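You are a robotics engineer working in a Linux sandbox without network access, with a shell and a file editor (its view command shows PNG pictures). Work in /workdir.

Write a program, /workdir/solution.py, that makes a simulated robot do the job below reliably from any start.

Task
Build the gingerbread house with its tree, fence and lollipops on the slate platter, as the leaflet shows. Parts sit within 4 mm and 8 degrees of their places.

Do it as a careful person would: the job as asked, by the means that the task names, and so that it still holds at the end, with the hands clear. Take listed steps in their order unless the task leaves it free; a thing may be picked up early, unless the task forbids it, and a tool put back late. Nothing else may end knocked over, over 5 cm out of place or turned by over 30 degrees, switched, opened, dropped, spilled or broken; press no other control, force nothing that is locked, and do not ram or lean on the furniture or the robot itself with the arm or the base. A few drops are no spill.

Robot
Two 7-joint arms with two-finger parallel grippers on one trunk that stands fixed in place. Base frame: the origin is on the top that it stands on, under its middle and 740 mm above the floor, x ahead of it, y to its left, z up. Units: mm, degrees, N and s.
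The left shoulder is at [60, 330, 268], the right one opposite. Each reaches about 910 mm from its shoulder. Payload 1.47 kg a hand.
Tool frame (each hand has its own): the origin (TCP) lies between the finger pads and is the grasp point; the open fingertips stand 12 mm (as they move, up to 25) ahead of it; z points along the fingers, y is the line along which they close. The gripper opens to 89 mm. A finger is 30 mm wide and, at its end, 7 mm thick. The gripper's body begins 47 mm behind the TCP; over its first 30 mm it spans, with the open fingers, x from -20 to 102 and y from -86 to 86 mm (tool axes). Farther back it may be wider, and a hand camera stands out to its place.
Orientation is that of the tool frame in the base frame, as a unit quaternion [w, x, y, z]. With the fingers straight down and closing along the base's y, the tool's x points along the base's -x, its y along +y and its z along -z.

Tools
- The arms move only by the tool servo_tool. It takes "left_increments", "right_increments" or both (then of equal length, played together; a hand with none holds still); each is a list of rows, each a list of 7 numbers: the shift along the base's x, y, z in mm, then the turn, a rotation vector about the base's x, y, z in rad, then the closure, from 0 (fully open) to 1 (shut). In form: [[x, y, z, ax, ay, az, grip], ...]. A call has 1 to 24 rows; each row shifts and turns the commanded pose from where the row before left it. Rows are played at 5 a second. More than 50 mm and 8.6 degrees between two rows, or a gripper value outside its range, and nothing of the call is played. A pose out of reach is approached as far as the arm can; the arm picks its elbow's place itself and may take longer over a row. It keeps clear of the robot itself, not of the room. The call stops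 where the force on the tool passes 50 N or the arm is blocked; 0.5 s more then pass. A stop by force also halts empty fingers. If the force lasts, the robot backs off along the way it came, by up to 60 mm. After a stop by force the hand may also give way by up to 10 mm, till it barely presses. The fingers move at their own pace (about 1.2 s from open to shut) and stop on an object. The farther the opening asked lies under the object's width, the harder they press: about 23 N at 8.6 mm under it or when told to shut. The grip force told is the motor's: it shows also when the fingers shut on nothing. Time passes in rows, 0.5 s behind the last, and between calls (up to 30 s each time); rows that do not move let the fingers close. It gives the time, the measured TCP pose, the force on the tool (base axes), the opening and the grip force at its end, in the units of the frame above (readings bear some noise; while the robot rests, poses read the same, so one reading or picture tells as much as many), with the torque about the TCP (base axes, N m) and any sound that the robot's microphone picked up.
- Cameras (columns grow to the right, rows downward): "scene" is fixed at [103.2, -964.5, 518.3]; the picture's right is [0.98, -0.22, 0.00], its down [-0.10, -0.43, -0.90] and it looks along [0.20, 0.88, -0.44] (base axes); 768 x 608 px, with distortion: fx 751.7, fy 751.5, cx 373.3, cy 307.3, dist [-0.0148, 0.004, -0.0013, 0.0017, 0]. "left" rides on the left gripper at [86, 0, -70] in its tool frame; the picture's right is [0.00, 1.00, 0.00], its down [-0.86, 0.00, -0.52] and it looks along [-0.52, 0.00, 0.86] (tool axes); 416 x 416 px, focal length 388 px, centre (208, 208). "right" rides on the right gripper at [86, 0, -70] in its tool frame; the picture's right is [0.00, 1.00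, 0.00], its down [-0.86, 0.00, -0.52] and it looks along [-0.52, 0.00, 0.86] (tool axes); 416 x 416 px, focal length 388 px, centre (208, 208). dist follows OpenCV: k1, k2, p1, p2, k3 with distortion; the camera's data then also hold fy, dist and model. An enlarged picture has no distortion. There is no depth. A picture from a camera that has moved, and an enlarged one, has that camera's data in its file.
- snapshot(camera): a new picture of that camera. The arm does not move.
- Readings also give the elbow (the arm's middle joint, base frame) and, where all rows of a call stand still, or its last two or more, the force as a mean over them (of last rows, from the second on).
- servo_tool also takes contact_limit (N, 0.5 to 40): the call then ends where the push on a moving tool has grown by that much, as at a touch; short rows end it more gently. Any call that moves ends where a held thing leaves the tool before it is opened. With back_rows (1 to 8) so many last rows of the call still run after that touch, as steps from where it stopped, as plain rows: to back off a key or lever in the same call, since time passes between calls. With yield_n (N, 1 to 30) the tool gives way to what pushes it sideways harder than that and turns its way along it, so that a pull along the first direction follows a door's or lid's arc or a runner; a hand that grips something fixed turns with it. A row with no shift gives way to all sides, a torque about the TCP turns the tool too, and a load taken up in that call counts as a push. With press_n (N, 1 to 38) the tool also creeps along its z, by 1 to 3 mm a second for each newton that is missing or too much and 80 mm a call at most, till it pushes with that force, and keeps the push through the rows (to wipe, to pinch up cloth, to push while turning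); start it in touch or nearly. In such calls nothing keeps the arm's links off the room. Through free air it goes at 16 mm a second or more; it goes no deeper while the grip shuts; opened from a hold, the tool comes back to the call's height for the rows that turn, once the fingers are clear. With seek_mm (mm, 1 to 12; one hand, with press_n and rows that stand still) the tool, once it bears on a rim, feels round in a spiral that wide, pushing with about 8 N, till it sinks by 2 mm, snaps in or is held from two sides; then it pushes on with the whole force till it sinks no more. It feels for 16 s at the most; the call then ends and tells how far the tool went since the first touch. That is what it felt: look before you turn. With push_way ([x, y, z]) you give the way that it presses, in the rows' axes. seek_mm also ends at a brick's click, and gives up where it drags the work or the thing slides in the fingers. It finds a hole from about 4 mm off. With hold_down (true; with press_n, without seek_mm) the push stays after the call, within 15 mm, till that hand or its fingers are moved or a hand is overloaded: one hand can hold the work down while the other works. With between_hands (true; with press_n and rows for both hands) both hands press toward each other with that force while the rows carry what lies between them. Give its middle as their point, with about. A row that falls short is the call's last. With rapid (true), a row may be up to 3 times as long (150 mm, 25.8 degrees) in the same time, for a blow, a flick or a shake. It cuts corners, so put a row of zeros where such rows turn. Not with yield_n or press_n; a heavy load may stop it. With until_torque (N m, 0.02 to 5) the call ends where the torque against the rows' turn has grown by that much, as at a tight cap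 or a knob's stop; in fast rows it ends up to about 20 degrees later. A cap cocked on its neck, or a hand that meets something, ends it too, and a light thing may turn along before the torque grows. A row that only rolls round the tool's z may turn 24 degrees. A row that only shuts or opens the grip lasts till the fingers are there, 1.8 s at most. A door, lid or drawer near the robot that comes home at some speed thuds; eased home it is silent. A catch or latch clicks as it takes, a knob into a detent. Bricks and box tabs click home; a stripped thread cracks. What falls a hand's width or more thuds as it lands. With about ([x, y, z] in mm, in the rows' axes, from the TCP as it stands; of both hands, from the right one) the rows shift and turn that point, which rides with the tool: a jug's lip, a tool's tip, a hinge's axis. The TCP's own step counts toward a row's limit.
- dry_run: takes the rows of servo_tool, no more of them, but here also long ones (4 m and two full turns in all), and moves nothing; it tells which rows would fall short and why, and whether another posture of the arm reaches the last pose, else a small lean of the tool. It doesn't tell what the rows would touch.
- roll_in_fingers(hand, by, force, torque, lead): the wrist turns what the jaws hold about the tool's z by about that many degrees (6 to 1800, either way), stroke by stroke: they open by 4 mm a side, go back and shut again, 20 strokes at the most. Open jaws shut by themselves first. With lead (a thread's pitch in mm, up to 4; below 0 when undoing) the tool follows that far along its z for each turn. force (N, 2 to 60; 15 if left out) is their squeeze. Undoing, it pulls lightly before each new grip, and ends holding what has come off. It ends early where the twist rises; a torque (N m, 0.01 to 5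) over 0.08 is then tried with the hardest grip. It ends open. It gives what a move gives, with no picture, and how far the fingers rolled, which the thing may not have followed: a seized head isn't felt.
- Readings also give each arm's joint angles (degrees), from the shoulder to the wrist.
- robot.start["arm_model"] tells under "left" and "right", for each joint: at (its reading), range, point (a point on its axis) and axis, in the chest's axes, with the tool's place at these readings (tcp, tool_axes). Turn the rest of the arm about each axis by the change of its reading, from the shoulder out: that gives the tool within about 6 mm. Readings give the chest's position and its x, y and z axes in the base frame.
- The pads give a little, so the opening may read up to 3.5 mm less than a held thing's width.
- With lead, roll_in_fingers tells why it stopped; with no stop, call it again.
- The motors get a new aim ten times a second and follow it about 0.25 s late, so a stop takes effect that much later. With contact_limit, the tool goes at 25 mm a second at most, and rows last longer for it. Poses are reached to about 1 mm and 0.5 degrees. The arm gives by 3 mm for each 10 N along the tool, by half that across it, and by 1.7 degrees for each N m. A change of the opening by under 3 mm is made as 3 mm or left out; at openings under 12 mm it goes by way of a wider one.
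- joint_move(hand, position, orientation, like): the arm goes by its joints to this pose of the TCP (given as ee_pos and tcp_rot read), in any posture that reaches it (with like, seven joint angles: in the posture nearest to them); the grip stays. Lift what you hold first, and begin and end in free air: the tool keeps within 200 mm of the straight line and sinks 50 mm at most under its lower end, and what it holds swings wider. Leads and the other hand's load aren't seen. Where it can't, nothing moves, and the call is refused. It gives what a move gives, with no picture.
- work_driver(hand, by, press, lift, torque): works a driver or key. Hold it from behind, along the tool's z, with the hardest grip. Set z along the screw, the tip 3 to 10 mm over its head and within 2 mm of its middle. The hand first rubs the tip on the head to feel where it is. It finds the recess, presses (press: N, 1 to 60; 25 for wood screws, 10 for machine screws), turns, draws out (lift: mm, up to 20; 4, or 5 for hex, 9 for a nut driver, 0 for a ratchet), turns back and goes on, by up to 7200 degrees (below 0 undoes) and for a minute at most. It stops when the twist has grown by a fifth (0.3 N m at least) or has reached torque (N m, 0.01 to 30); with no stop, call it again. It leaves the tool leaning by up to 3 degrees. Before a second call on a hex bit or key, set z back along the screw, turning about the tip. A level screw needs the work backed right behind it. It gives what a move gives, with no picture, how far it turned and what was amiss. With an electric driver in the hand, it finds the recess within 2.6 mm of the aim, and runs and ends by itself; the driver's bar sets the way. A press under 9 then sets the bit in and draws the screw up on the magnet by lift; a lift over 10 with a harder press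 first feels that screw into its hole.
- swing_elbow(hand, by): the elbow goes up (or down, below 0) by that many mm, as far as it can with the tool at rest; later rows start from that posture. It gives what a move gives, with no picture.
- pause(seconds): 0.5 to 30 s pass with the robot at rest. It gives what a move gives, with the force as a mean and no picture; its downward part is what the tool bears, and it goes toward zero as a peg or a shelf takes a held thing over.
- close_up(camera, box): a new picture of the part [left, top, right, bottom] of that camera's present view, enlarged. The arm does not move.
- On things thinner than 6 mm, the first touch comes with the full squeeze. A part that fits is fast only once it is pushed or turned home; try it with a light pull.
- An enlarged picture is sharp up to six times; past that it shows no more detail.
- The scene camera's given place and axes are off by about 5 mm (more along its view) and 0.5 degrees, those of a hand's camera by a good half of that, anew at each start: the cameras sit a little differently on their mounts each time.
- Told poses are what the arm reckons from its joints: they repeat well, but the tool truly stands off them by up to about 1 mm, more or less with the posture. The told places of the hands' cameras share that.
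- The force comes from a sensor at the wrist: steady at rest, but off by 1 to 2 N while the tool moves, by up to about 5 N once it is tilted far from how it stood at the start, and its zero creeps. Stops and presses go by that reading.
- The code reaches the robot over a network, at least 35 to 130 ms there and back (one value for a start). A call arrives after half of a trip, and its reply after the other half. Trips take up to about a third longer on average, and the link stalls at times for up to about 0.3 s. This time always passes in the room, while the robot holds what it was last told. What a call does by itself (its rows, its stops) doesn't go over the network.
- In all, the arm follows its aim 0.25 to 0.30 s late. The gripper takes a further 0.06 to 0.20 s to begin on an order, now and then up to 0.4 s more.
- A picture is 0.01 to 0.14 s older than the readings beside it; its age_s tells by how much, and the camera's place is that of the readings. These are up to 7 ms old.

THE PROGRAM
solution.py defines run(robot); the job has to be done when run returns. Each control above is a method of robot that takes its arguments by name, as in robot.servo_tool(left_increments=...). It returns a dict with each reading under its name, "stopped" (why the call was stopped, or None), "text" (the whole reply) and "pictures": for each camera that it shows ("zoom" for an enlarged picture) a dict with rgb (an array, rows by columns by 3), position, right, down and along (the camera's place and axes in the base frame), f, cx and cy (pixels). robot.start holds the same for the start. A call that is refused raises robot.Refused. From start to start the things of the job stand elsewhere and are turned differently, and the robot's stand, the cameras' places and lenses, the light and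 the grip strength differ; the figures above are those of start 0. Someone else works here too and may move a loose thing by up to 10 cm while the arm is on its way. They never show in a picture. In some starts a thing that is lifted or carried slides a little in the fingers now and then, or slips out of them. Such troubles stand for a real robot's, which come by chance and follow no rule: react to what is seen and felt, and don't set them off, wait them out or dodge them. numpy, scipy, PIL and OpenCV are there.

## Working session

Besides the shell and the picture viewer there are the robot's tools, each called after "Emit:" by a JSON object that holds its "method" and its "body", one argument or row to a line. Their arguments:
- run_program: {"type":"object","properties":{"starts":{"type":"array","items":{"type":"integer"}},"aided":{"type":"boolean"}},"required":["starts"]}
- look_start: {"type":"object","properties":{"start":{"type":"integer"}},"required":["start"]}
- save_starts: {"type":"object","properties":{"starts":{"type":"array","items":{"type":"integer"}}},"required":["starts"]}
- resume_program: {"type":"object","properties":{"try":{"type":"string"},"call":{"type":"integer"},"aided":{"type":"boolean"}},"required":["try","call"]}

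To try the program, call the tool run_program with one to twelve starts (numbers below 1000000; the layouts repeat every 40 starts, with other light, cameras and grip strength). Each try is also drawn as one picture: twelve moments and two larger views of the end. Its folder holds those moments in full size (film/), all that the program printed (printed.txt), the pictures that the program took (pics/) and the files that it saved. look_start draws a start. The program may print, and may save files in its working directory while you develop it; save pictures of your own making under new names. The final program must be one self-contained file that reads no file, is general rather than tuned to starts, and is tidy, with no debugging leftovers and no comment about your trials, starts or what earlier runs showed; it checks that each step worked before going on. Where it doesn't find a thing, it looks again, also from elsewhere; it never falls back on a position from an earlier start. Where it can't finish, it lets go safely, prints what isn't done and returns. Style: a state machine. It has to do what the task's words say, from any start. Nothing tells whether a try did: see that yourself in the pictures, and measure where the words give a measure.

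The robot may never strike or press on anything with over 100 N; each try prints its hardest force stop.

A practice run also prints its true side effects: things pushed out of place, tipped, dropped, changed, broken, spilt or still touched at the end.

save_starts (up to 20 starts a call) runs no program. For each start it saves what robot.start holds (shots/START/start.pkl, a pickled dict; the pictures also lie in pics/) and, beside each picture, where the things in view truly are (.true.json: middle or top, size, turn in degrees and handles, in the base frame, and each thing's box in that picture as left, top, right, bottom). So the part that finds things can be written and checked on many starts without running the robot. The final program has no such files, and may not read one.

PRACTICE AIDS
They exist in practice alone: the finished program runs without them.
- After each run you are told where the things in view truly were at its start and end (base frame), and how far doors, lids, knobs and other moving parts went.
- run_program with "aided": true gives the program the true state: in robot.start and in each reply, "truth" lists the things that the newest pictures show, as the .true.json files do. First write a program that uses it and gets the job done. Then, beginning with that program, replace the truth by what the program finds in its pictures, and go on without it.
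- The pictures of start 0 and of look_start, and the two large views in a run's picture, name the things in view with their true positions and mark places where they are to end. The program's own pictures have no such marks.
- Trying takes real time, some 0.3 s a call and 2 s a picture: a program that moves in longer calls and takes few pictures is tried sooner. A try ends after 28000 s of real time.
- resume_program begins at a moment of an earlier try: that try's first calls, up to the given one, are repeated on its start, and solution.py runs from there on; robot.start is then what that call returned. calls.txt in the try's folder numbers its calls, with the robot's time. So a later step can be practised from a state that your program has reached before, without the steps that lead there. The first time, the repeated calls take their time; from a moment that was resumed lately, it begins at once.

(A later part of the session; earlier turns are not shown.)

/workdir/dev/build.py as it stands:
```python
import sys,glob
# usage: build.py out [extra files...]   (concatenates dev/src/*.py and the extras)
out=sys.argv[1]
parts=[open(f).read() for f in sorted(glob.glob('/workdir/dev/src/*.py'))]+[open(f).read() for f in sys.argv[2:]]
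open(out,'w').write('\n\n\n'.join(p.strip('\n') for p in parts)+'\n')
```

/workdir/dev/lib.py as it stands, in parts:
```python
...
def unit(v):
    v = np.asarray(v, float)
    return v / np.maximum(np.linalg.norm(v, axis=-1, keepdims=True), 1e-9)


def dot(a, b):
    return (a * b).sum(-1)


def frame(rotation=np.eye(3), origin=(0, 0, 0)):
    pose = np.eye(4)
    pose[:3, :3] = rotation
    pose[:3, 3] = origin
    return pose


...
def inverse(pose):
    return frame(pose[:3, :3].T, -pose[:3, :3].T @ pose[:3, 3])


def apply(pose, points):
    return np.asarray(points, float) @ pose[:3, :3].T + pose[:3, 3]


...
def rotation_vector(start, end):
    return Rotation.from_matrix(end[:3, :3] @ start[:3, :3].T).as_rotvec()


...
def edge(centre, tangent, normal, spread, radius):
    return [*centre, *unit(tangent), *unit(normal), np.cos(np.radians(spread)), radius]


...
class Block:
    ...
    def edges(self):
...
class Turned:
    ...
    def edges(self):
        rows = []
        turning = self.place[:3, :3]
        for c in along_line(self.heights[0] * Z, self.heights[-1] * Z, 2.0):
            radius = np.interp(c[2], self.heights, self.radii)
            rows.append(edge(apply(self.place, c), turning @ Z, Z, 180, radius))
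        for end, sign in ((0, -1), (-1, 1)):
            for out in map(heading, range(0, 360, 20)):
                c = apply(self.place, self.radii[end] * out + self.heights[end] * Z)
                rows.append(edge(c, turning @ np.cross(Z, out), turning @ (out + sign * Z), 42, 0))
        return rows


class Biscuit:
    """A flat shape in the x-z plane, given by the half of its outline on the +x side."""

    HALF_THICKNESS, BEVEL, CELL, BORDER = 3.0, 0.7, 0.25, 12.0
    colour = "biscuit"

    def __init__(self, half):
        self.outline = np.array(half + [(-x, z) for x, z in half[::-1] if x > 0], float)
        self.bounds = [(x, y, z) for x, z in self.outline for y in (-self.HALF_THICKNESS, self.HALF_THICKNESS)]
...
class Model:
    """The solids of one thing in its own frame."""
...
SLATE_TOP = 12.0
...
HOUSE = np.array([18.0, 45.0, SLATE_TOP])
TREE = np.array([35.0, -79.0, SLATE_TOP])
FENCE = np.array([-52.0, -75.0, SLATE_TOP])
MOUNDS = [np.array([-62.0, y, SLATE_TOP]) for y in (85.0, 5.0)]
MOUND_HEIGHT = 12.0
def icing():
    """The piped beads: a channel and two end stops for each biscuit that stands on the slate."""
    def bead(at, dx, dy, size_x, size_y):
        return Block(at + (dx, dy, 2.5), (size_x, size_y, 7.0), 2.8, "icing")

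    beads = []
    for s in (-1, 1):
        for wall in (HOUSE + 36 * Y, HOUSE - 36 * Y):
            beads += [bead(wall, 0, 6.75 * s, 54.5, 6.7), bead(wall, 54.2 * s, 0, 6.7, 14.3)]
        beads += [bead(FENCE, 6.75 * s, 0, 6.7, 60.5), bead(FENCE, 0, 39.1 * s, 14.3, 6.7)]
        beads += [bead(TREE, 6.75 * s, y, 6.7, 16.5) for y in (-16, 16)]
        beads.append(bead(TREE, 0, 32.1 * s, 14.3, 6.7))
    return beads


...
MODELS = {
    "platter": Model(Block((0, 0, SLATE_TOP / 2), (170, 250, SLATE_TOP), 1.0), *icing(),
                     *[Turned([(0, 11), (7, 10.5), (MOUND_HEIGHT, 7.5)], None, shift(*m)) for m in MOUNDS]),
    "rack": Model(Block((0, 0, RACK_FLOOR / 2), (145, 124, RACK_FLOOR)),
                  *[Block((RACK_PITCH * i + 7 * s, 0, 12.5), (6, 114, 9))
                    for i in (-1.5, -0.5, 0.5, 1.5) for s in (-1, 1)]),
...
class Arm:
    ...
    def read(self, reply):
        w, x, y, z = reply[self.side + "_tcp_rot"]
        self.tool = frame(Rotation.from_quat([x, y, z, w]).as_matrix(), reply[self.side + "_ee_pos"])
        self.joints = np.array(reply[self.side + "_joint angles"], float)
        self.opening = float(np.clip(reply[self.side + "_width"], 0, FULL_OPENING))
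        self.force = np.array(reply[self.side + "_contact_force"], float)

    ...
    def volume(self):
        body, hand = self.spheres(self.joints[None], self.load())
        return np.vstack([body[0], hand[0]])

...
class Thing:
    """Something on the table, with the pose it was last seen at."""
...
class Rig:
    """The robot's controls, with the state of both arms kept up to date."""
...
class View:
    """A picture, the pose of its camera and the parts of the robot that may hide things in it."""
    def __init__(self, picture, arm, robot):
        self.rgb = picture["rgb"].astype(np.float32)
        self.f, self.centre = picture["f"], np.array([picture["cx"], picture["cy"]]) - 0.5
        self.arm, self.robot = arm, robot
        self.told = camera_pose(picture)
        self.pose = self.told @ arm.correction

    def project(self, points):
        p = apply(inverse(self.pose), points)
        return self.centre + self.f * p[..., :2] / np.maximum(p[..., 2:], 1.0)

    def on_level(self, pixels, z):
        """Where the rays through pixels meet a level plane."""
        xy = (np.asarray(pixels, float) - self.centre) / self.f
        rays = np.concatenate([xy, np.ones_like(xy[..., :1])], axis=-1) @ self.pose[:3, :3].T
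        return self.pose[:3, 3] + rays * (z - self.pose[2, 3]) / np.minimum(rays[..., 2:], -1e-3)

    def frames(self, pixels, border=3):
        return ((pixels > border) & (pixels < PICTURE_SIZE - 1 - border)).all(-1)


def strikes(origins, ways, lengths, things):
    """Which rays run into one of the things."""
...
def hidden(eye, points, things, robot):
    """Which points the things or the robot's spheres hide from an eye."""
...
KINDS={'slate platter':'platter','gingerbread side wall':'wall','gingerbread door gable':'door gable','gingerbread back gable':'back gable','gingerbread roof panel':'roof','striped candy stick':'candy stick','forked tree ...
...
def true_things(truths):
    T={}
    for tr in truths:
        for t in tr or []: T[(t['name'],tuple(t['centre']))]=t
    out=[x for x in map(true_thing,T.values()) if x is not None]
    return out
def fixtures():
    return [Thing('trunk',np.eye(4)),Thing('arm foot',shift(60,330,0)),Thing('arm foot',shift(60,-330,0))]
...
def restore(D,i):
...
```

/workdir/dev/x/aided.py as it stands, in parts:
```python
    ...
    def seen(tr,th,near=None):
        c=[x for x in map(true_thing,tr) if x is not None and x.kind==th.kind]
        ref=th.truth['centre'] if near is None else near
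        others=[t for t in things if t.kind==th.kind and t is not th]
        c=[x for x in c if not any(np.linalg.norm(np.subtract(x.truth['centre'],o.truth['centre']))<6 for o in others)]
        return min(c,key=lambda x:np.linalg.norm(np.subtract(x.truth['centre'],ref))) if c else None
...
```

View /workdir/dev/m1.png

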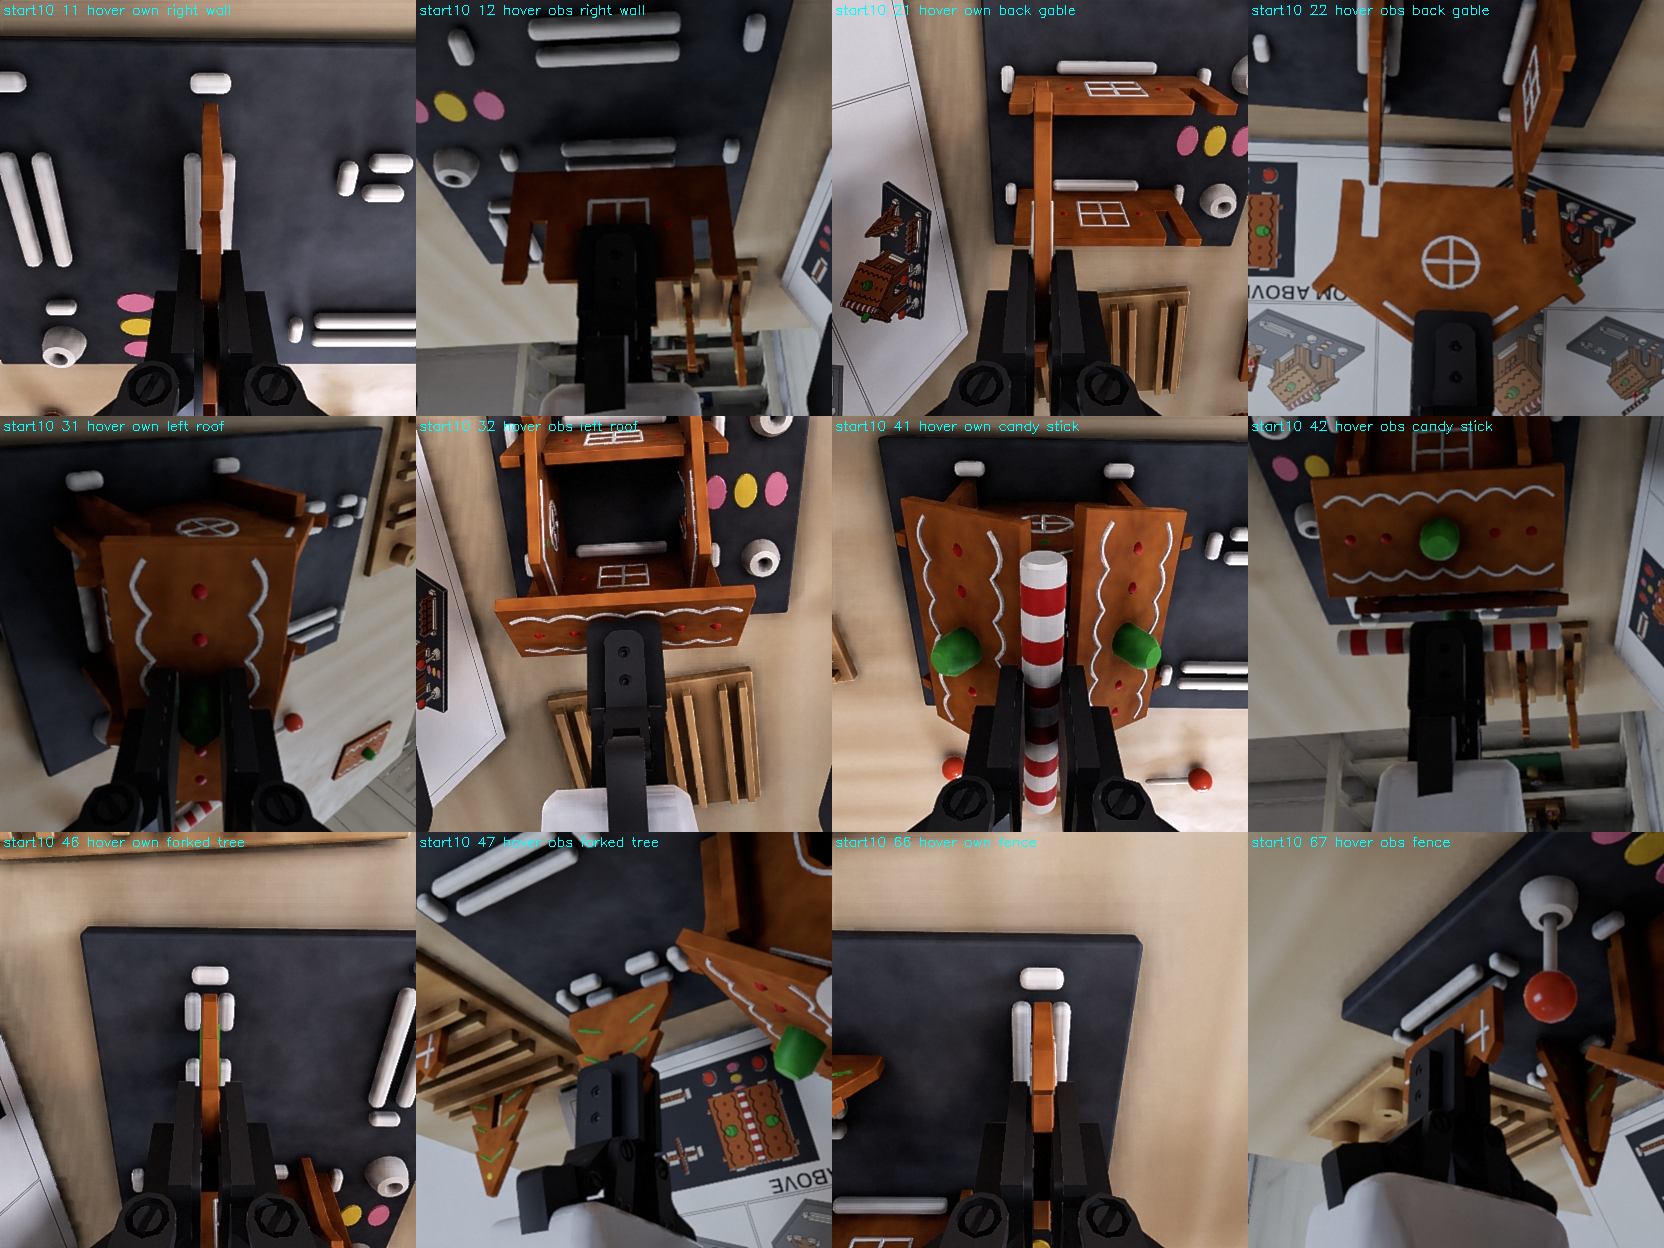

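```bash
cd /workdir; cat > dev/src/07_fit.py <<'EOF'
# ----------------------------------------------------------------------------- fitting models to views


def ramp(value, zero, one):
    return np.clip((value - zero) / (one - zero), 0, 1)


def shades(rgb):
    """Brightness, redness and yellowness of colours, as logarithms."""
    r, g, b = np.moveaxis(np.log(rgb + 6), -1, 0)
    return (r + g + b) / 3, r - g, g - b


def boundary(colour, inner, outer):
    """How well two shades, just inside and just outside an outline, suit a thing of this colour."""
    (light, red, yellow), (light_out, red_out, yellow_out) = inner, outer
    if colour == "biscuit":
        return ramp(red, 0.42, 0.62) * ramp(red - red_out, 0.08, 0.35)
    if colour == "gumdrop":
        return ramp(red, -0.15, -0.4) * ramp(red_out - red, 0.1, 0.4)
    if colour == "slate":
        return ramp(red + yellow, 0.35, 0.1) * ramp(light_out - light, 0.3, 0.8) * ramp(red_out + yellow_out, 0.0, 0.15)
    candy = ramp(red, 0.65, 0.95) * ramp(red - red_out, 0.15, 0.5)
    plain = ramp(np.abs(red) + np.abs(yellow), 0.55, 0.3)
    on_dark = plain * ramp(light - light_out, 0.15, 0.6)
    on_wood = plain * ramp(red_out + yellow_out - red - yellow, 0.06, 0.22) * ramp(light - light_out, -1.1, -0.6)
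    white = np.maximum(on_dark, on_wood)
    return {"candy": candy, "icing": on_dark, "stem": white, "stripes": np.maximum(candy, white)}[colour]


def outline(edges, pose, eye):
    """The points of a model's edges that lie on its outline from an eye, and their outward normals."""
    centres = apply(pose, edges[:, :3])
    across = np.cross(edges[:, 3:6] @ pose[:3, :3].T, unit(eye - centres))
    facing = dot(unit(across), edges[:, 6:9] @ pose[:3, :3].T)
    sharp = np.linalg.norm(across, axis=1) > 0.25
    points, normals = [], []
    for sign in (-1, 1):
        keep = sharp & (sign * facing >= edges[:, 9] - 0.02)
        normals.append(sign * unit(across[keep]))
        points.append(centres[keep] + edges[keep, 10:] * normals[-1])
    return np.vstack(points), np.vstack(normals)


def open_outline(view, thing, colour, things):
    """The part of a thing's outline that a view shows against something of another colour."""
    eye = view.pose[:3, 3]
    points, normals = outline(thing.model.edges[colour], thing.pose, eye)
    keep = view.frames(view.project(points), 6)
    points, normals = points[keep], normals[keep]
    beside = points + 0.8 * normals
    keep = ~hidden(eye, beside, things, view.robot)
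    if colour == "biscuit":
        biscuits = [t for t in things if colour in t.model.edges]
        keep &= ~strikes(beside + 0.7 * normals, unit(beside - eye), np.full(len(points), 500.0), biscuits)
    return points[keep], normals[keep]


def edge_offsets(view, colour, points, normals, reach):
    """How far out along its normal each outline point is really seen, and how surely."""
    pixel = np.median(np.linalg.norm(points - view.pose[:3, 3], axis=1)) / view.f
    step = max(pixel / 2, 0.15)
    count = int(reach / step) + 5
    offsets = step * np.arange(-count, count + 1)
    line = view.colours(points[:, None] + offsets[:, None] * normals[:, None])
    inner, outer = (line[:, :-8] + line[:, 1:-7]) / 2, (line[:, 7:-1] + line[:, 8:]) / 2
    slope = np.maximum(dot(line[:, 5:-3] - line[:, 3:-5], unit(outer - inner)), 0)
    suits = boundary(colour, shades(inner), shades(outer))
    peaks = (slope[:, 1:-1] >= slope[:, :-2]) & (slope[:, 1:-1] > slope[:, 2:])
    nearness = np.exp(-0.5 * (offsets[5:-5] / reach) ** 2)
    merit = peaks * suits[:, 1:-1] * slope[:, 1:-1] ** 0.3 * nearness
    rows, best = np.arange(len(points)), merit.argmax(1) + 1
    before, at, after = (slope[rows, best + i] for i in (-1, 0, 1))
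    fraction = np.clip(0.5 * (after - before) / np.maximum(2 * at - before - after, 1e-6), -0.5, 0.5)
    return offsets[best + 4] + step * fraction, suits[rows, best] * (merit.max(1) > 0), pixel


def displaced(pose, centre, axes, change):
    """A pose shifted along and turned about axes through a centre."""
    rotation = Rotation.from_rotvec(axes @ change[3:]).as_matrix()
    return frame(rotation @ pose[:3, :3], centre + rotation @ (pose[:3, 3] - centre) + axes @ change[:3])


class Doubt:
    """How far a pose may be off, along and about given axes."""

    def __init__(self, shifts, turns, axes=np.eye(3)):
        self.axes = axes
        self.spread = np.concatenate([np.broadcast_to(shifts, 3), np.radians(np.broadcast_to(turns, 3))])

    def effect(self, points, normals, centre):
        return np.hstack([normals @ self.axes, np.cross(points - centre, normals) @ self.axes])


RESTING = Doubt((8, 8, 0.2), (0.1, 0.1, 6))
FREE = Doubt(8, 12)
ARM_PLAY = Doubt(0.6, 0.1)
NO_PLAY = Doubt(0.01, 0.01)
MOUNT_PLAY = Doubt(2.5, 0.35)


class Fit:
    """Moves the doubted things till their outlines meet the edges in the views.

    match: for each, the share of its open outline that met an edge; seen: that outline's point count;
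    spread: what doubt is left about it. With calibrate, the cameras' mounts are corrected too.
    """

    def __init__(self, views, doubts, things, reach=6.0, play=ARM_PLAY, calibrate=False):
        self.views, self.doubts, self.play = views, doubts, play
        self.things = [*doubts, *(t for t in things if t not in doubts)]
        self.mounts = {view.arm: view.arm.correction for view in views}
        self.anchors = {thing: (thing.pose, thing.middle) for thing in doubts}
        unknowns = {**doubts, **dict.fromkeys(views, play),
                    **dict.fromkeys(self.mounts, MOUNT_PLAY if calibrate else NO_PLAY)}
        self.slots = {key: slice(6 * i, 6 * i + 6) for i, key in enumerate(unknowns)}
        self.prior = np.concatenate([doubt.spread for doubt in unknowns.values()]) ** -2.0
        self.change = np.zeros(len(self.prior))
        self.update()
        for span in (reach, reach, 0.6 * reach, 0.4 * reach, 1.5, 1.5):
            self.improve(max(span, 1.5))
        for view in views:
            if calibrate:
                view.arm.correction = self.mount(view.arm)
            view.pose = view.told @ view.arm.correction

    def mount(self, arm):
        return self.mounts[arm] @ displaced(np.eye(4), np.zeros(3), np.eye(3), self.change[self.slots[arm]])

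    def update(self):
        for thing, (pose, middle) in self.anchors.items():
            thing.pose = displaced(pose, middle, self.doubts[thing].axes, self.change[self.slots[thing]])
        for view in self.views:
            pose = view.told @ self.mount(view.arm)
            view.pose = displaced(pose, pose[:3, 3], np.eye(3), self.change[self.slots[view]])

    def improve(self, reach):
        """One round: finds the edges near the outlines and solves for the changes, robustly."""
        found = [(np.zeros((0, len(self.prior))), *np.zeros((4, 0)))]
        for view, (number, thing) in itertools.product(self.views, enumerate(self.doubts)):
            for colour in thing.model.edges:
                points, normals = open_outline(view, thing, colour, self.things)
                if len(points):
                    offsets, sureness, pixel = edge_offsets(view, colour, points, normals, reach)
                    eye, effect = view.pose[:3, 3], np.zeros((len(points), len(self.prior)))
                    effect[:, self.slots[thing]] = self.doubts[thing].effect(points, normals, thing.middle)
                    effect[:, self.slots[view]] = -self.play.effect(points, normals, eye)
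                    effect[:, self.slots[view.arm]] = -Doubt(1, 1, view.pose[:3, :3]).effect(points, normals, eye)
                    found.append((effect, offsets, sureness, np.full(len(points), 0.35 + 0.4 * pixel),
                                  np.full(len(points), number)))
        effect, offsets, sureness, noise, owner = map(np.concatenate, zip(*found))
        step = np.zeros(len(self.prior))
        for tolerance in np.array([1.0, 0.5, 0.3, 0.2]) * reach:
            misses = (offsets - effect @ step) / np.maximum(noise, tolerance)
            weighted = effect.T * (sureness / (1 + misses ** 2) ** 2 / (2 * noise) ** 2)
            information = weighted @ effect + np.diag(self.prior)
            step = np.linalg.solve(information, weighted @ offsets - self.prior * self.change)
        self.change += step
        self.update()
        met = (sureness > 0.2) & (np.abs(offsets - effect @ step) < 1.5 * noise)
        spread = np.sqrt(np.diag(np.linalg.inv(information)))
        self.seen = {thing: int((owner == i).sum()) for i, thing in enumerate(self.doubts)}
        self.match = {thing: met[owner == i].sum() / (self.seen[thing] + 3) for i, thing in enumerate(self.doubts)}
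        self.spread = {thing: spread[self.slots[thing]] for thing in self.doubts}
EOF
python3 - <<'EOF'
s=open('/workdir/dev/src/06_view.py').read()
s=s.replace('''    def on_level(''','''    def colours(self, points):
        """The picture's colours at points, given in rows and columns."""
        return cv2.remap(self.rgb, self.project(points).astype(np.float32), None, cv2.INTER_LINEAR,
                         borderMode=cv2.BORDER_REPLICATE)

    def on_level(''')
s=s.replace('self.rgb = picture["rgb"].astype(np.float32)','self.rgb = cv2.GaussianBlur(picture["rgb"].astype(np.float32), (0, 0), 0.5)')
open('/workdir/dev/src/06_view.py','w').write(s)
s=open('/workdir/dev/src/02_parts.py').read()
s=s.replace('(170, 250, SLATE_TOP), 1.0)','(170, 250, SLATE_TOP), 1.0, "slate")').replace("(MOUND_HEIGHT, 7.5)], None,","(MOUND_HEIGHT, 7.5)], \"icing\",")
open('/workdir/dev/src/02_parts.py','w').write(s)
EOF
cat > dev/x/viz.py <<'EOF'
import pickle,time,glob,sys
np.set_printoptions(precision=2,suppress=True,linewidth=170)
def load(run): return pickle.load(open(f'/workdir/runs/{run}/log.pkl','rb'))
def mkview(D,i,rig):
    l=D['log'][i]
    for s,a in rig.arms.items(): a.tool,a.joints,a.opening,a.held=l['tools'][s],l['joints'][s],l['openings'][s],None
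    arm=rig.arms[l['side']]
    v=View(l['picture'],arm,np.vstack([a.volume() for a in rig.arms.values()]+[a.column for a in rig.arms.values()])); v.name=l['name']; v.i=i
    return v
def mkrig(D):
    class R: start=D['start']
    return Rig(R)
def draw(view,show,things,scale=2,label=''):
    im=cv2.resize(np.clip(view.rgb,0,255).astype(np.uint8)[:,:,::-1],None,fx=scale,fy=scale,interpolation=cv2.INTER_CUBIC)
    for t in show:
        for c in t.model.edges:
            p,n=open_outline(view,t,c,things)
            if not len(p): continue
            o,s,px=edge_offsets(view,c,p,n,1.5)
            for q,oo,ss in zip(view.project(p),o,s):
                col=(0,255,0) if ss>0.2 and abs(oo)<0.5+0.6*px else (0,200,255) if ss>0.2 else (255,0,255)
                cv2.circle(im,tuple(np.round(((q+0.5)*scale-0.5)*16).astype(int)),16,col,-1,cv2.LINE_AA,4)
    cv2.putText(im,label,(3,14),0,0.5,(255,255,0),1)
    return im
def sheet(ims,c,f='/workdir/dev/m1.png'):
    ims=list(ims)
    while len(ims)%c: ims.append(np.zeros_like(ims[0]))
    cv2.imwrite(f,np.vstack([np.hstack(ims[i:i+c]) for i in range(0,len(ims),c)]))
def err(a,b):
    d=inverse(a)@b
    return np.concatenate([d[:3,3],np.degrees(Rotation.from_matrix(d[:3,:3]).as_rotvec())])
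EOF
cat > dev/mk.sh <<'EOF'
cd /workdir; python3 dev/build.py dev/lib.py dev/x/truth.py dev/x/viz.py
EOF
sh dev/mk.sh; cd dev; cat > t1.py <<'EOF'
from lib import *
for run in ['008_start0','008_start1','008_start10','008_start12','008_start2']:
    D=load(run); rig=mkrig(D)
    things=fixtures()+true_things([l['truth'] for l in D['log']])
    P=[t for t in things if t.kind=='platter'][0]; T=P.pose.copy()
    V=[mkview(D,i,rig) for i in range(len(D['log']))]
    t0=time.time(); f=Fit(V,{P:RESTING},things,8,calibrate=True)
    print(run,len(V),err(T,P.pose),'%.2f'%f.match[P],f.seen[P],f.spread[P][:3],'%.1fs'%(time.time()-t0))
    for a in rig.arms.values(): print('   ',err(np.eye(4),a.correction))
    if run=='008_start1': sheet([draw(v,[P],things) for v in V[6:10]],2)
EOF
python3 t1.py
```

```text
008_start0 12 [ 0.11  0.31 -0.01 -0.    0.01 -0.52] 0.91 7097 [0.39 0.38 0.2 ] 1.3s
    [-0.75 -0.13 -1.5  -0.16  0.02  0.06]
    [-1.46  0.72  1.82 -0.08 -0.22  0.1 ]
008_start1 12 [ 0.04 -0.02  0.01  0.02 -0.02  0.12] 0.91 7172 [0.38 0.38 0.2 ] 1.2s
    [-0.35 -1.27  1.53 -0.3  -0.16  0.07]
    [-1.32 -1.37 -1.46 -0.06  0.03 -0.13]
008_start10 10 [ 0.24 -0.07 -0.01  0.01  0.03 -0.26] 0.91 5341 [0.53 0.51 0.2 ] 0.9s
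    [ 1.12 -1.73 -1.51 -0.24  0.21  0.02]
    [-1.05 -0.38 -1.24  0.17  0.33 -0.19]
008_start12 11 [ 0.11  0.55  0.01  0.06  0.05 -0.01] 0.93 6490 [0.4  0.39 0.2 ] 1.1s
    [-1.42 -4.36 -3.75 -0.45 -0.13  0.24]
    [ 0.26 -0.15  3.95 -0.03 -0.04 -0.28]
008_start2 12 [-0.58 -0.22 -0.01  0.    0.06 -0.15] 0.91 7869 [0.38 0.38 0.2 ] 1.3s
    [-2.18 -2.83  2.66 -0.02  0.02 -0.05]
    [-1.93  0.61 -4.16 -0.11 -0.05 -0.2 ]
```

View /workdir/dev/m1.png

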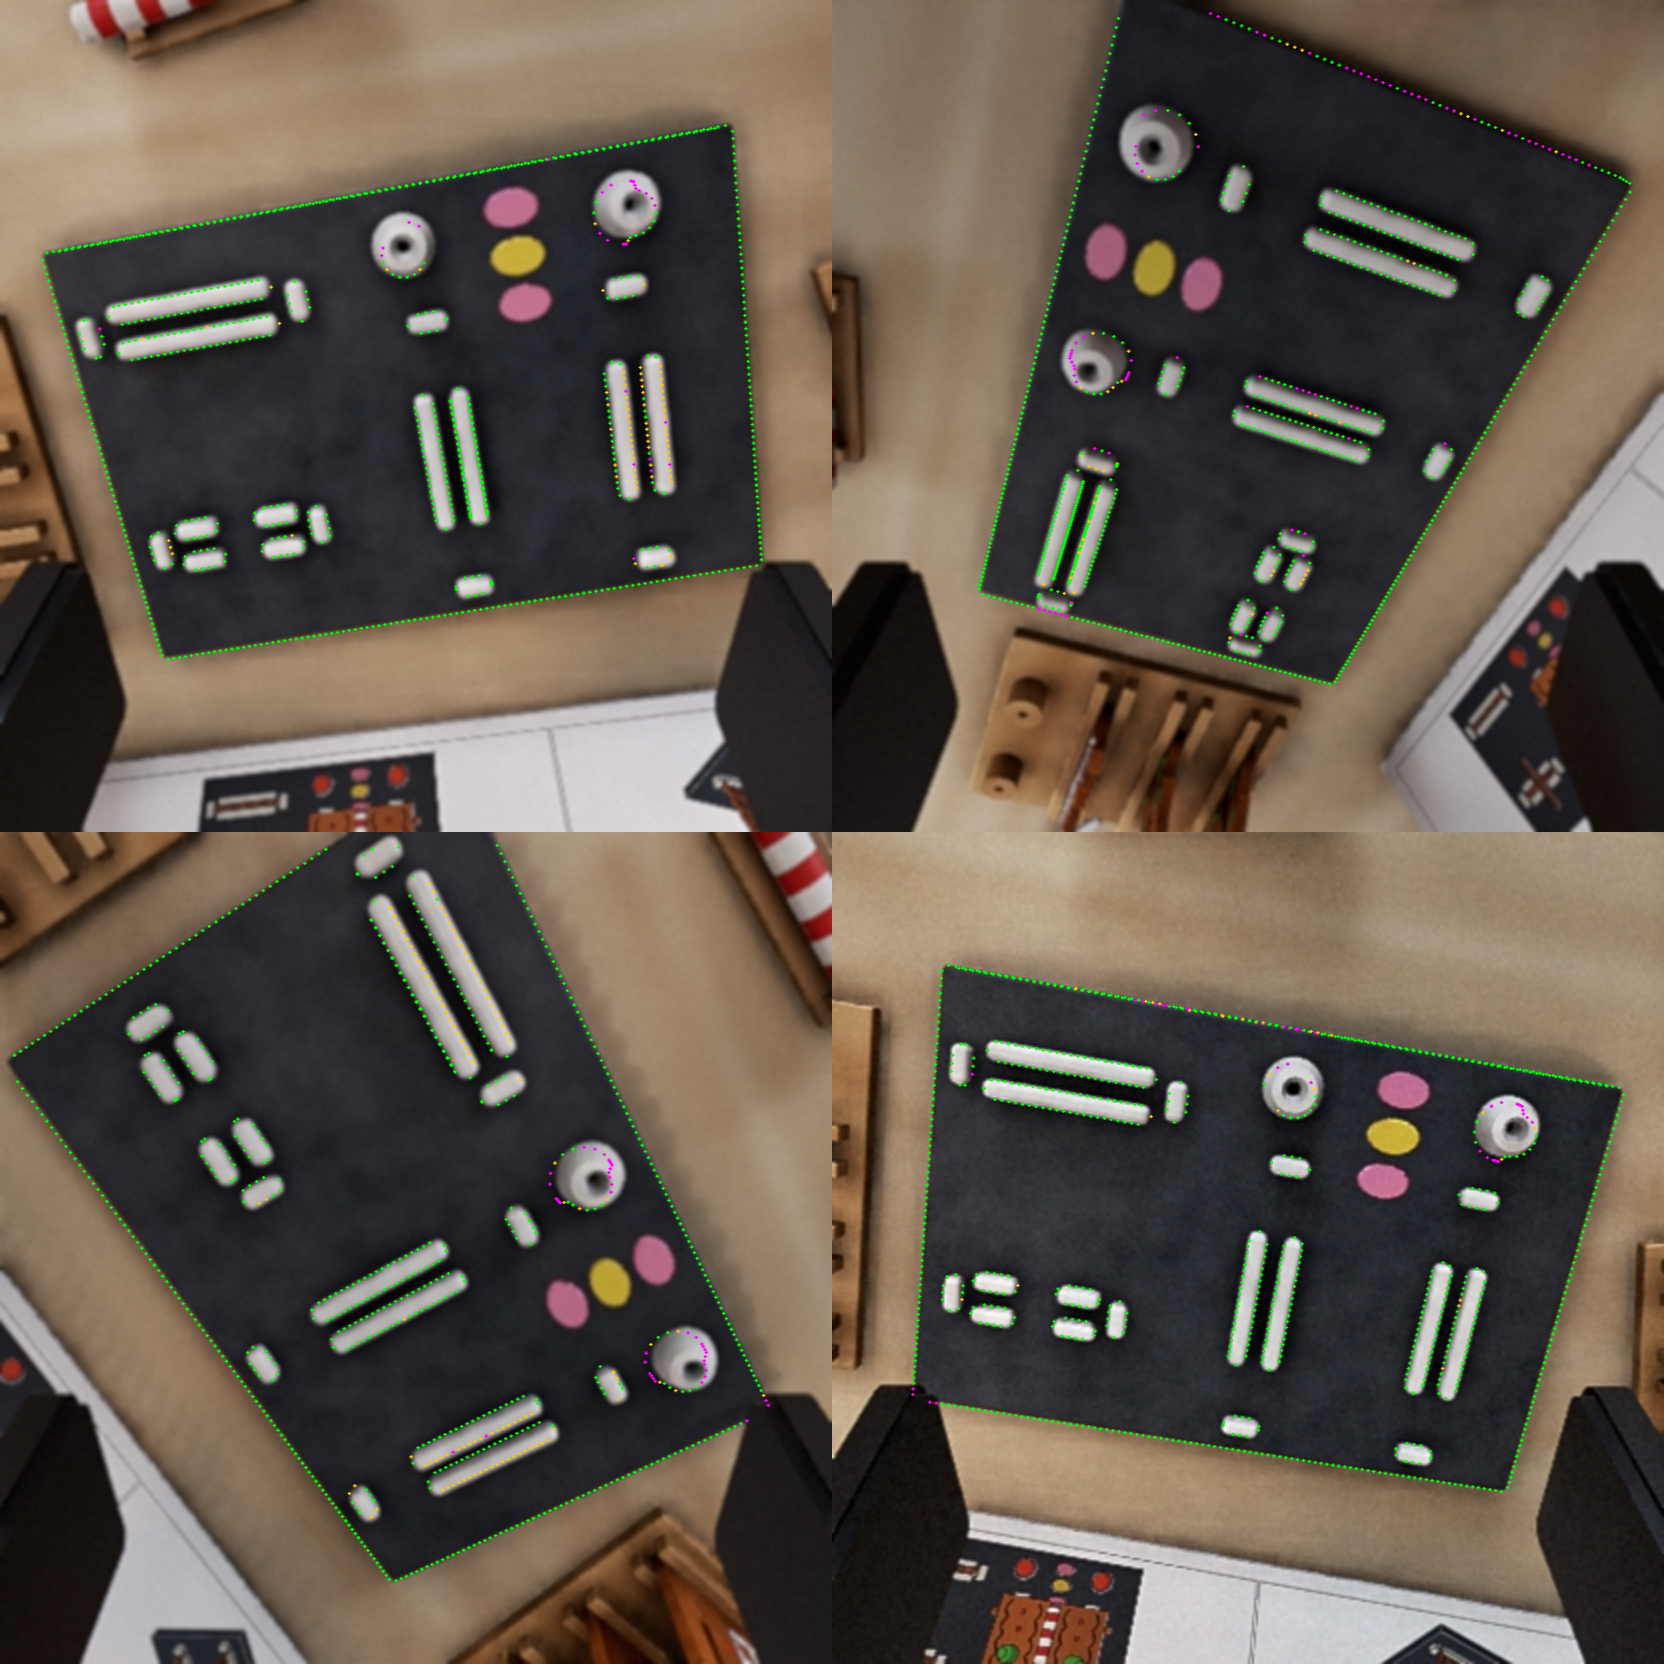

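```bash
cd /workdir; python3 - <<'EOF'
s=open('/workdir/dev/src/02_parts.py').read()
a=s.index("        for end, sign in ((0, -1), (-1, 1)):"); b=s.index("class Biscuit")
s=s[:a]+'''        slopes = [-90, *np.degrees(np.arctan2(-np.diff(self.radii), np.diff(self.heights))), 90]
        for height, radius, below, above in zip(self.heights, self.radii, slopes, slopes[1:]):
            slope = np.radians(below + above) / 2
            for out in map(heading, range(0, 360, 40 if radius < 4 else 20)):
                rows.append(edge(apply(self.place, radius * out + height * Z), turning @ np.cross(Z, out),
                                 turning @ (out * np.cos(slope) + Z * np.sin(slope)), (above - below) / 2, 0))
        return rows


'''+s[b:]
s=s.replace("np.array([-62.0, y, SLATE_TOP]) for y in (85.0, 5.0)","np.array([-63.5, y, SLATE_TOP]) for y in (85.5, 5.0)")
open('/workdir/dev/src/02_parts.py','w').write(s)
EOF
sh dev/mk.sh; cd dev; cat > geo.py <<'EOF'
from lib import *
data={}
M=MODELS['platter']
runs=['008_start0','008_start1','008_start12','008_start2','008_start3','008_start8','008_start13','008_start26','010_start2','010_start4','010_start10']
for run in runs:
    D=load(run); rig=mkrig(D)
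    idx=[i for i,l in enumerate(D['log']) if l['name'] in('survey','platter')]
    things=fixtures()+true_things([D['log'][i]['truth'] for i in idx])
    P=[t for t in things if t.kind=='platter'][0]
    V=[mkview(D,i,rig) for i in idx]
    f=Fit(V,{P:RESTING},things,8,calibrate=True); f.update()
    for v in V:
        if v.name!='platter': continue
        for k,s in enumerate(M.solids):
            t=Thing('platter',P.pose); t.model=Model(s)
            p,n=open_outline(v,t,s.colour,things)
            if not len(p): continue
            o,su,px=edge_offsets(v,s.colour,p,n,2.5)
            g=su>0.5
            data.setdefault(k,[]).append(np.column_stack([apply(inverse(P.pose),p),n@P.pose[:3,:3],o])[g])
for k,s in enumerate(M.solids):
    d=np.vstack(data[k]); p,n,o=d[:,:3],d[:,3:6],d[:,6]
    if isinstance(s,Block): A=np.column_stack([n,np.abs(n[:,:2])]) if k else np.column_stack([n[:,:2],np.abs(n[:,:2])*(p[:,2:]>6),np.abs(n[:,:2])*(p[:,2:]<6),n[:,2]*(p[:,2]>6)])
    else:
        c=s.place[:3,3]; r=unit((p-c)*(1,1,0)); z=p[:,2]-12
        A=np.column_stack([n[:,:2]]+[dot(n,r)*np.interp(z,s.heights,np.eye(len(s.heights))[j]) for j in range(len(s.heights))]+[n[:,2]*(z>11.9)])
    w=np.ones(len(o))
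    for _ in range(8):
        x=np.linalg.solve((A.T*w)@A+0.5*np.eye(A.shape[1]),(A.T*w)@o); w=1/(1+((o-A@x)/0.5)**2)**2
    if isinstance(s,Block) and k: print(k,len(o),'centre',s.centre+x[:3],'size',2*(s.core+s.radius)[:2]+2*x[3:],'d',x,'mad %.2f'%np.median(np.abs(o-A@x)))
    else: print(k,len(o),x,'mad %.2f'%np.median(np.abs(o-A@x)))
EOF
python3 geo.py
```

```text
0 13599 [ 0.15 -0.07  0.03  0.19  0.3   0.29 -0.85] mad 0.12
1 2786 centre [18.25 74.44 14.9 ] size [54.5   6.84] d [ 0.25  0.19  0.4  -0.    0.07] mad 0.13
2 589 centre [-35.81  81.16  15.06] size [ 6.88 14.22] d [ 0.39  0.16  0.56  0.09 -0.04] mad 0.13
3 2682 centre [18.21  2.14 15.  ] size [54.44  6.92] d [ 0.21 -0.11  0.5  -0.03  0.11] mad 0.12
4 589 centre [-35.85   8.87  15.12] size [ 6.86 14.38] d [ 0.35 -0.13  0.62  0.08  0.04] mad 0.12
5 3187 centre [-58.78 -75.41  15.06] size [ 7.02 60.45] d [-0.03 -0.41  0.56  0.16 -0.03] mad 0.12
6 589 centre [ -52.18 -114.35   15.34] size [14.4   6.79] d [-0.18 -0.25  0.84  0.05  0.05] mad 0.16
7 707 centre [ 28.4  -94.56  15.45] size [ 6.98 16.11] d [ 0.15  0.44  0.95  0.14 -0.2 ] mad 0.15
8 704 centre [ 28.4  -62.44  15.44] size [ 7.01 16.05] d [ 0.15  0.56  0.94  0.15 -0.23] mad 0.15
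9 584 centre [  35.03 -110.43   15.41] size [14.29  6.76] d [ 0.03  0.67  0.91 -0.01  0.03] mad 0.17
10 2804 centre [18.23 87.86 14.95] size [54.54  6.77] d [0.23 0.11 0.45 0.02 0.04] mad 0.13
11 606 centre [72.32 81.03 15.07] size [ 7.12 14.04] d [ 0.12  0.03  0.57  0.21 -0.13] mad 0.15
12 2790 centre [18.19 15.55 15.02] size [54.54  6.88] d [ 0.19 -0.2   0.52  0.02  0.09] mad 0.13
13 605 centre [72.26  8.76 15.1 ] size [ 7.06 14.12] d [ 0.06 -0.24  0.6   0.18 -0.09] mad 0.15
14 3813 centre [-45.37 -75.4   15.17] size [ 6.99 60.41] d [-0.12 -0.4   0.67  0.15 -0.05] mad 0.11
15 598 centre [-52.1  -36.4   15.14] size [14.4   6.82] d [-0.1  -0.5   0.64  0.05  0.06] mad 0.14
16 713 centre [ 41.82 -94.54  15.5 ] size [ 6.9  16.08] d [ 0.07  0.46  1.    0.1  -0.21] mad 0.17
17 695 centre [ 41.85 -62.47  15.46] size [ 6.93 16.04] d [ 0.1   0.53  0.96  0.11 -0.23] mad 0.16
18 589 centre [ 35.13 -46.56  15.28] size [14.37  6.75] d [0.13 0.34 0.78 0.04 0.03] mad 0.17
19 1739 [-0.49 -0.34  0.25 -0.07  1.02 -1.73] mad 0.20
20 1818 [-0.53 -0.06  0.26 -0.01  2.15 -3.52] mad 0.17
```

```bash
cd /workdir; python3 - <<'EOF'
s=open('/workdir/dev/src/02_parts.py').read()
s=s.replace("np.array([-63.5, y, SLATE_TOP]) for y in (85.5, 5.0)","np.array([-64.0, y, SLATE_TOP]) for y in (85.0, 5.0)")
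s=s.replace("[35.0, -79.0, SLATE_TOP]","[35.0, -78.4, SLATE_TOP]").replace("[-52.0, -75.0, SLATE_TOP]","[-52.1, -75.2, SLATE_TOP]")
s=s.replace('at + (dx, dy, 2.5), (size_x, size_y, 7.0), 2.8, "icing"','at + (dx, dy, 3.2), (size_x, size_y, 6.9), 3.0, "icing"')
a=s.index("            beads += [bead(wall, 0"); b=s.index("    return beads")
s=s[:a]+'''            beads += [bead(wall, 0, 6.7 * s, 54.5, 6.9), bead(wall, 54.0 * s, 0, 6.9, 14.3)]
        beads += [bead(FENCE, 6.7 * s, 0, 6.9, 60.4), bead(FENCE, 0, 39.0 * s, 14.3, 6.9)]
        beads += [bead(TREE, 6.7 * s, y, 6.9, 16.1) for y in (-16, 16)]
        beads.append(bead(TREE, 0, 32.0 * s, 14.3, 6.9))
'''+s[b:]
s=s.replace('(170, 250, SLATE_TOP), 1.0, "slate")','(170.6, 250.6, SLATE_TOP), 1.5, "slate")').replace("[(0, 11), (7, 10.5),","[(0, 11.2), (7, 10.5),")
open('/workdir/dev/src/02_parts.py','w').write(s)
EOF
sh dev/mk.sh; cd dev; python3 geo.py | sed -n '1,3p;7,9p;20,21p'; cat > t2.py <<'EOF'
from lib import *
ims=[]
for run in sys.argv[2:]:
    D=load(run); rig=mkrig(D); L=D['log']
    idx=[i for i,l in enumerate(L) if l['name'] in('survey','platter')]
    things=fixtures()+true_things([L[i]['truth'] for i in idx])
    P=[t for t in things if t.kind=='platter'][0]
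    f=Fit([mkview(D,i,rig) for i in idx],{P:RESTING},things,8,calibrate=True); P0=P.pose
    for i,l in enumerate(L):
        if not l['name'].startswith('hover own') or not L[i+1]['name'].startswith('hover obs'): continue
        _,things,_=restore(D,i); side=l['side']; th=things[l['held'][side][0]]
        P=[t for t in things if t.kind=='platter'][0]; PT=P.pose; P.pose=P0
        for t in things:
            if t.place and t.place!='skip': t.pose=P0@inverse(PT)@t.pose
        V=[mkview(D,j,rig) for j in(i,i+1)]; tool=l['tools'][side]; old=th.pose
        t0=time.time(); f=Fit(V,{th:Doubt((3,1,4),(2,5,2),tool[:3,:3]),P:Doubt((1.5,1.5,.2),(.1,.1,.5))},things,6); f.update()
        tr=[t for t in L[i+1]['truth'] or l['truth'] if KINDS.get(t['name'])==th.kind]
        c=min((np.array(t['centre']) for t in tr),key=lambda c:np.linalg.norm(c-th.middle)) if tr else np.zeros(3)
        print('%-16s'%l['name'][10:],'d',(th.middle-apply(old,(th.model.low+th.model.high)/2))@tool[:3,:3],np.degrees(rotation_vector(old,th.pose))@tool[:3,:3],'vs truth',th.middle-c,'m %.2f %d %.2f'%(f.match[th],f.seen[th],f.match[P]),'P',err(P0,P.pose)[[0,1,5]])
        if __import__('re').search(sys.argv[1],l['name']): ims+=[draw(v,[th,P],things,1.5 if 0 else 1,l['name'][10:]) for v in V]
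if ims: sheet(ims,4)
EOF
python3 t2.py 'right wall|back gable|roof|candy|left lol' 010_start10
```

```text
0 13726 [ 0.12 -0.04 -0.11  0.06  0.19  0.13 -0.41] mad 0.10
1 2432 centre [18.   74.44 15.52] size [54.5   6.97] d [-0.    0.14  0.32  0.    0.03] mad 0.12
2 372 centre [-35.96  81.    15.6 ] size [ 6.93 14.3 ] d [ 0.04 -0.    0.4   0.02 -0.  ] mad 0.11
6 339 centre [ -52.1  -114.46   15.6 ] size [14.3   6.91] d [ 0.   -0.26  0.4   0.    0.01] mad 0.13
7 472 centre [ 28.55 -94.4   15.31] size [ 7.16 16.1 ] d [ 0.25  0.    0.11  0.13 -0.  ] mad 0.13
8 472 centre [ 28.51 -62.4   15.4 ] size [ 7.18 16.1 ] d [ 0.21 -0.    0.2   0.14  0.  ] mad 0.12
19 1717 [-0.19  0.2   0.01 -0.01  1.71 -2.13] mad 0.17
20 1842 [-0.17 -0.09  0.03  0.04  2.37 -3.41] mad 0.15
right wall       d [ 0.79  0.1  -0.57] [-0.21 -0.22  0.4 ] vs truth [ 0.95 -0.12  0.17] m 0.77 313 0.90 P [-0.24 -0.19  0.03]
left wall        d [ 0.05  0.19 -0.92] [-0.61 -0.04  0.69] vs truth [0.71 0.41 0.62] m 0.79 365 0.94 P [-0.67  0.12 -0.02]
back gable       d [-1.03 -0.23 -0.63] [ 0.87  0.07 -0.07] vs truth [-0.49  0.55  0.53] m 0.77 304 0.83 P [-0.83  0.42 -0.03]
door gable       d [-0.84 -0.21  2.61] [0.32 0.11 0.52] vs truth [0.32 0.9  0.19] m 0.81 218 0.85 P [-0.24  0.27  0.04]
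left roof        d [-0.97 -1.88 -0.12] [-2.96 -0.59 -1.39] vs truth [ 1.11  2.03 -1.54] m 0.57 189 0.89 P [-0.03 -0.2  -0.06]
right roof       d [ 0.7   0.37 -1.15] [3.86 0.69 0.3 ] vs truth [-0.02 -0.48  0.5 ] m 0.44 173 0.89 P [-0.09 -0.01  0.05]
candy stick      d [0.89 0.26 1.31] [-0.01  2.76 -0.25] vs truth [ 0.31  0.27 -1.3 ] m 0.75 192 0.90 P [-0.27 -0.75  0.03]
forked tree      d [-1.05 -0.5  -0.4 ] [-0.59  0.12 -1.18] vs truth [0.22 0.71 0.2 ] m 0.69 177 0.94 P [-0.25  0.74 -0.04]
pointed tree     d [ 1.02  0.07 -0.61] [0.11 0.1  0.08] vs truth [ 0.38 -0.52  0.11] m 0.82 178 0.89 P [-0.04  0.08  0.04]
left lollipop    d [ 0.25 -0.26  3.51] [-0.13  4.58 -0.18] vs truth [ 2.22 -2.12 -2.1 ] m 0.32 108 0.82 P [ 1.14 -0.21  0.19]
right lollipop   d [-0.34  0.44  1.22] [-0.03  0.6  -0.03] vs truth [ 1.13 -0.35 -0.4 ] m 0.59 114 0.88 P [0.53 0.4  0.14]
fence            d [-0.66 -0.48  0.53] [ 0.71 -0.08 -0.21] vs truth [0.92 0.9  0.37] m 0.79 136 0.90 P [0.27 0.26 0.04]
```

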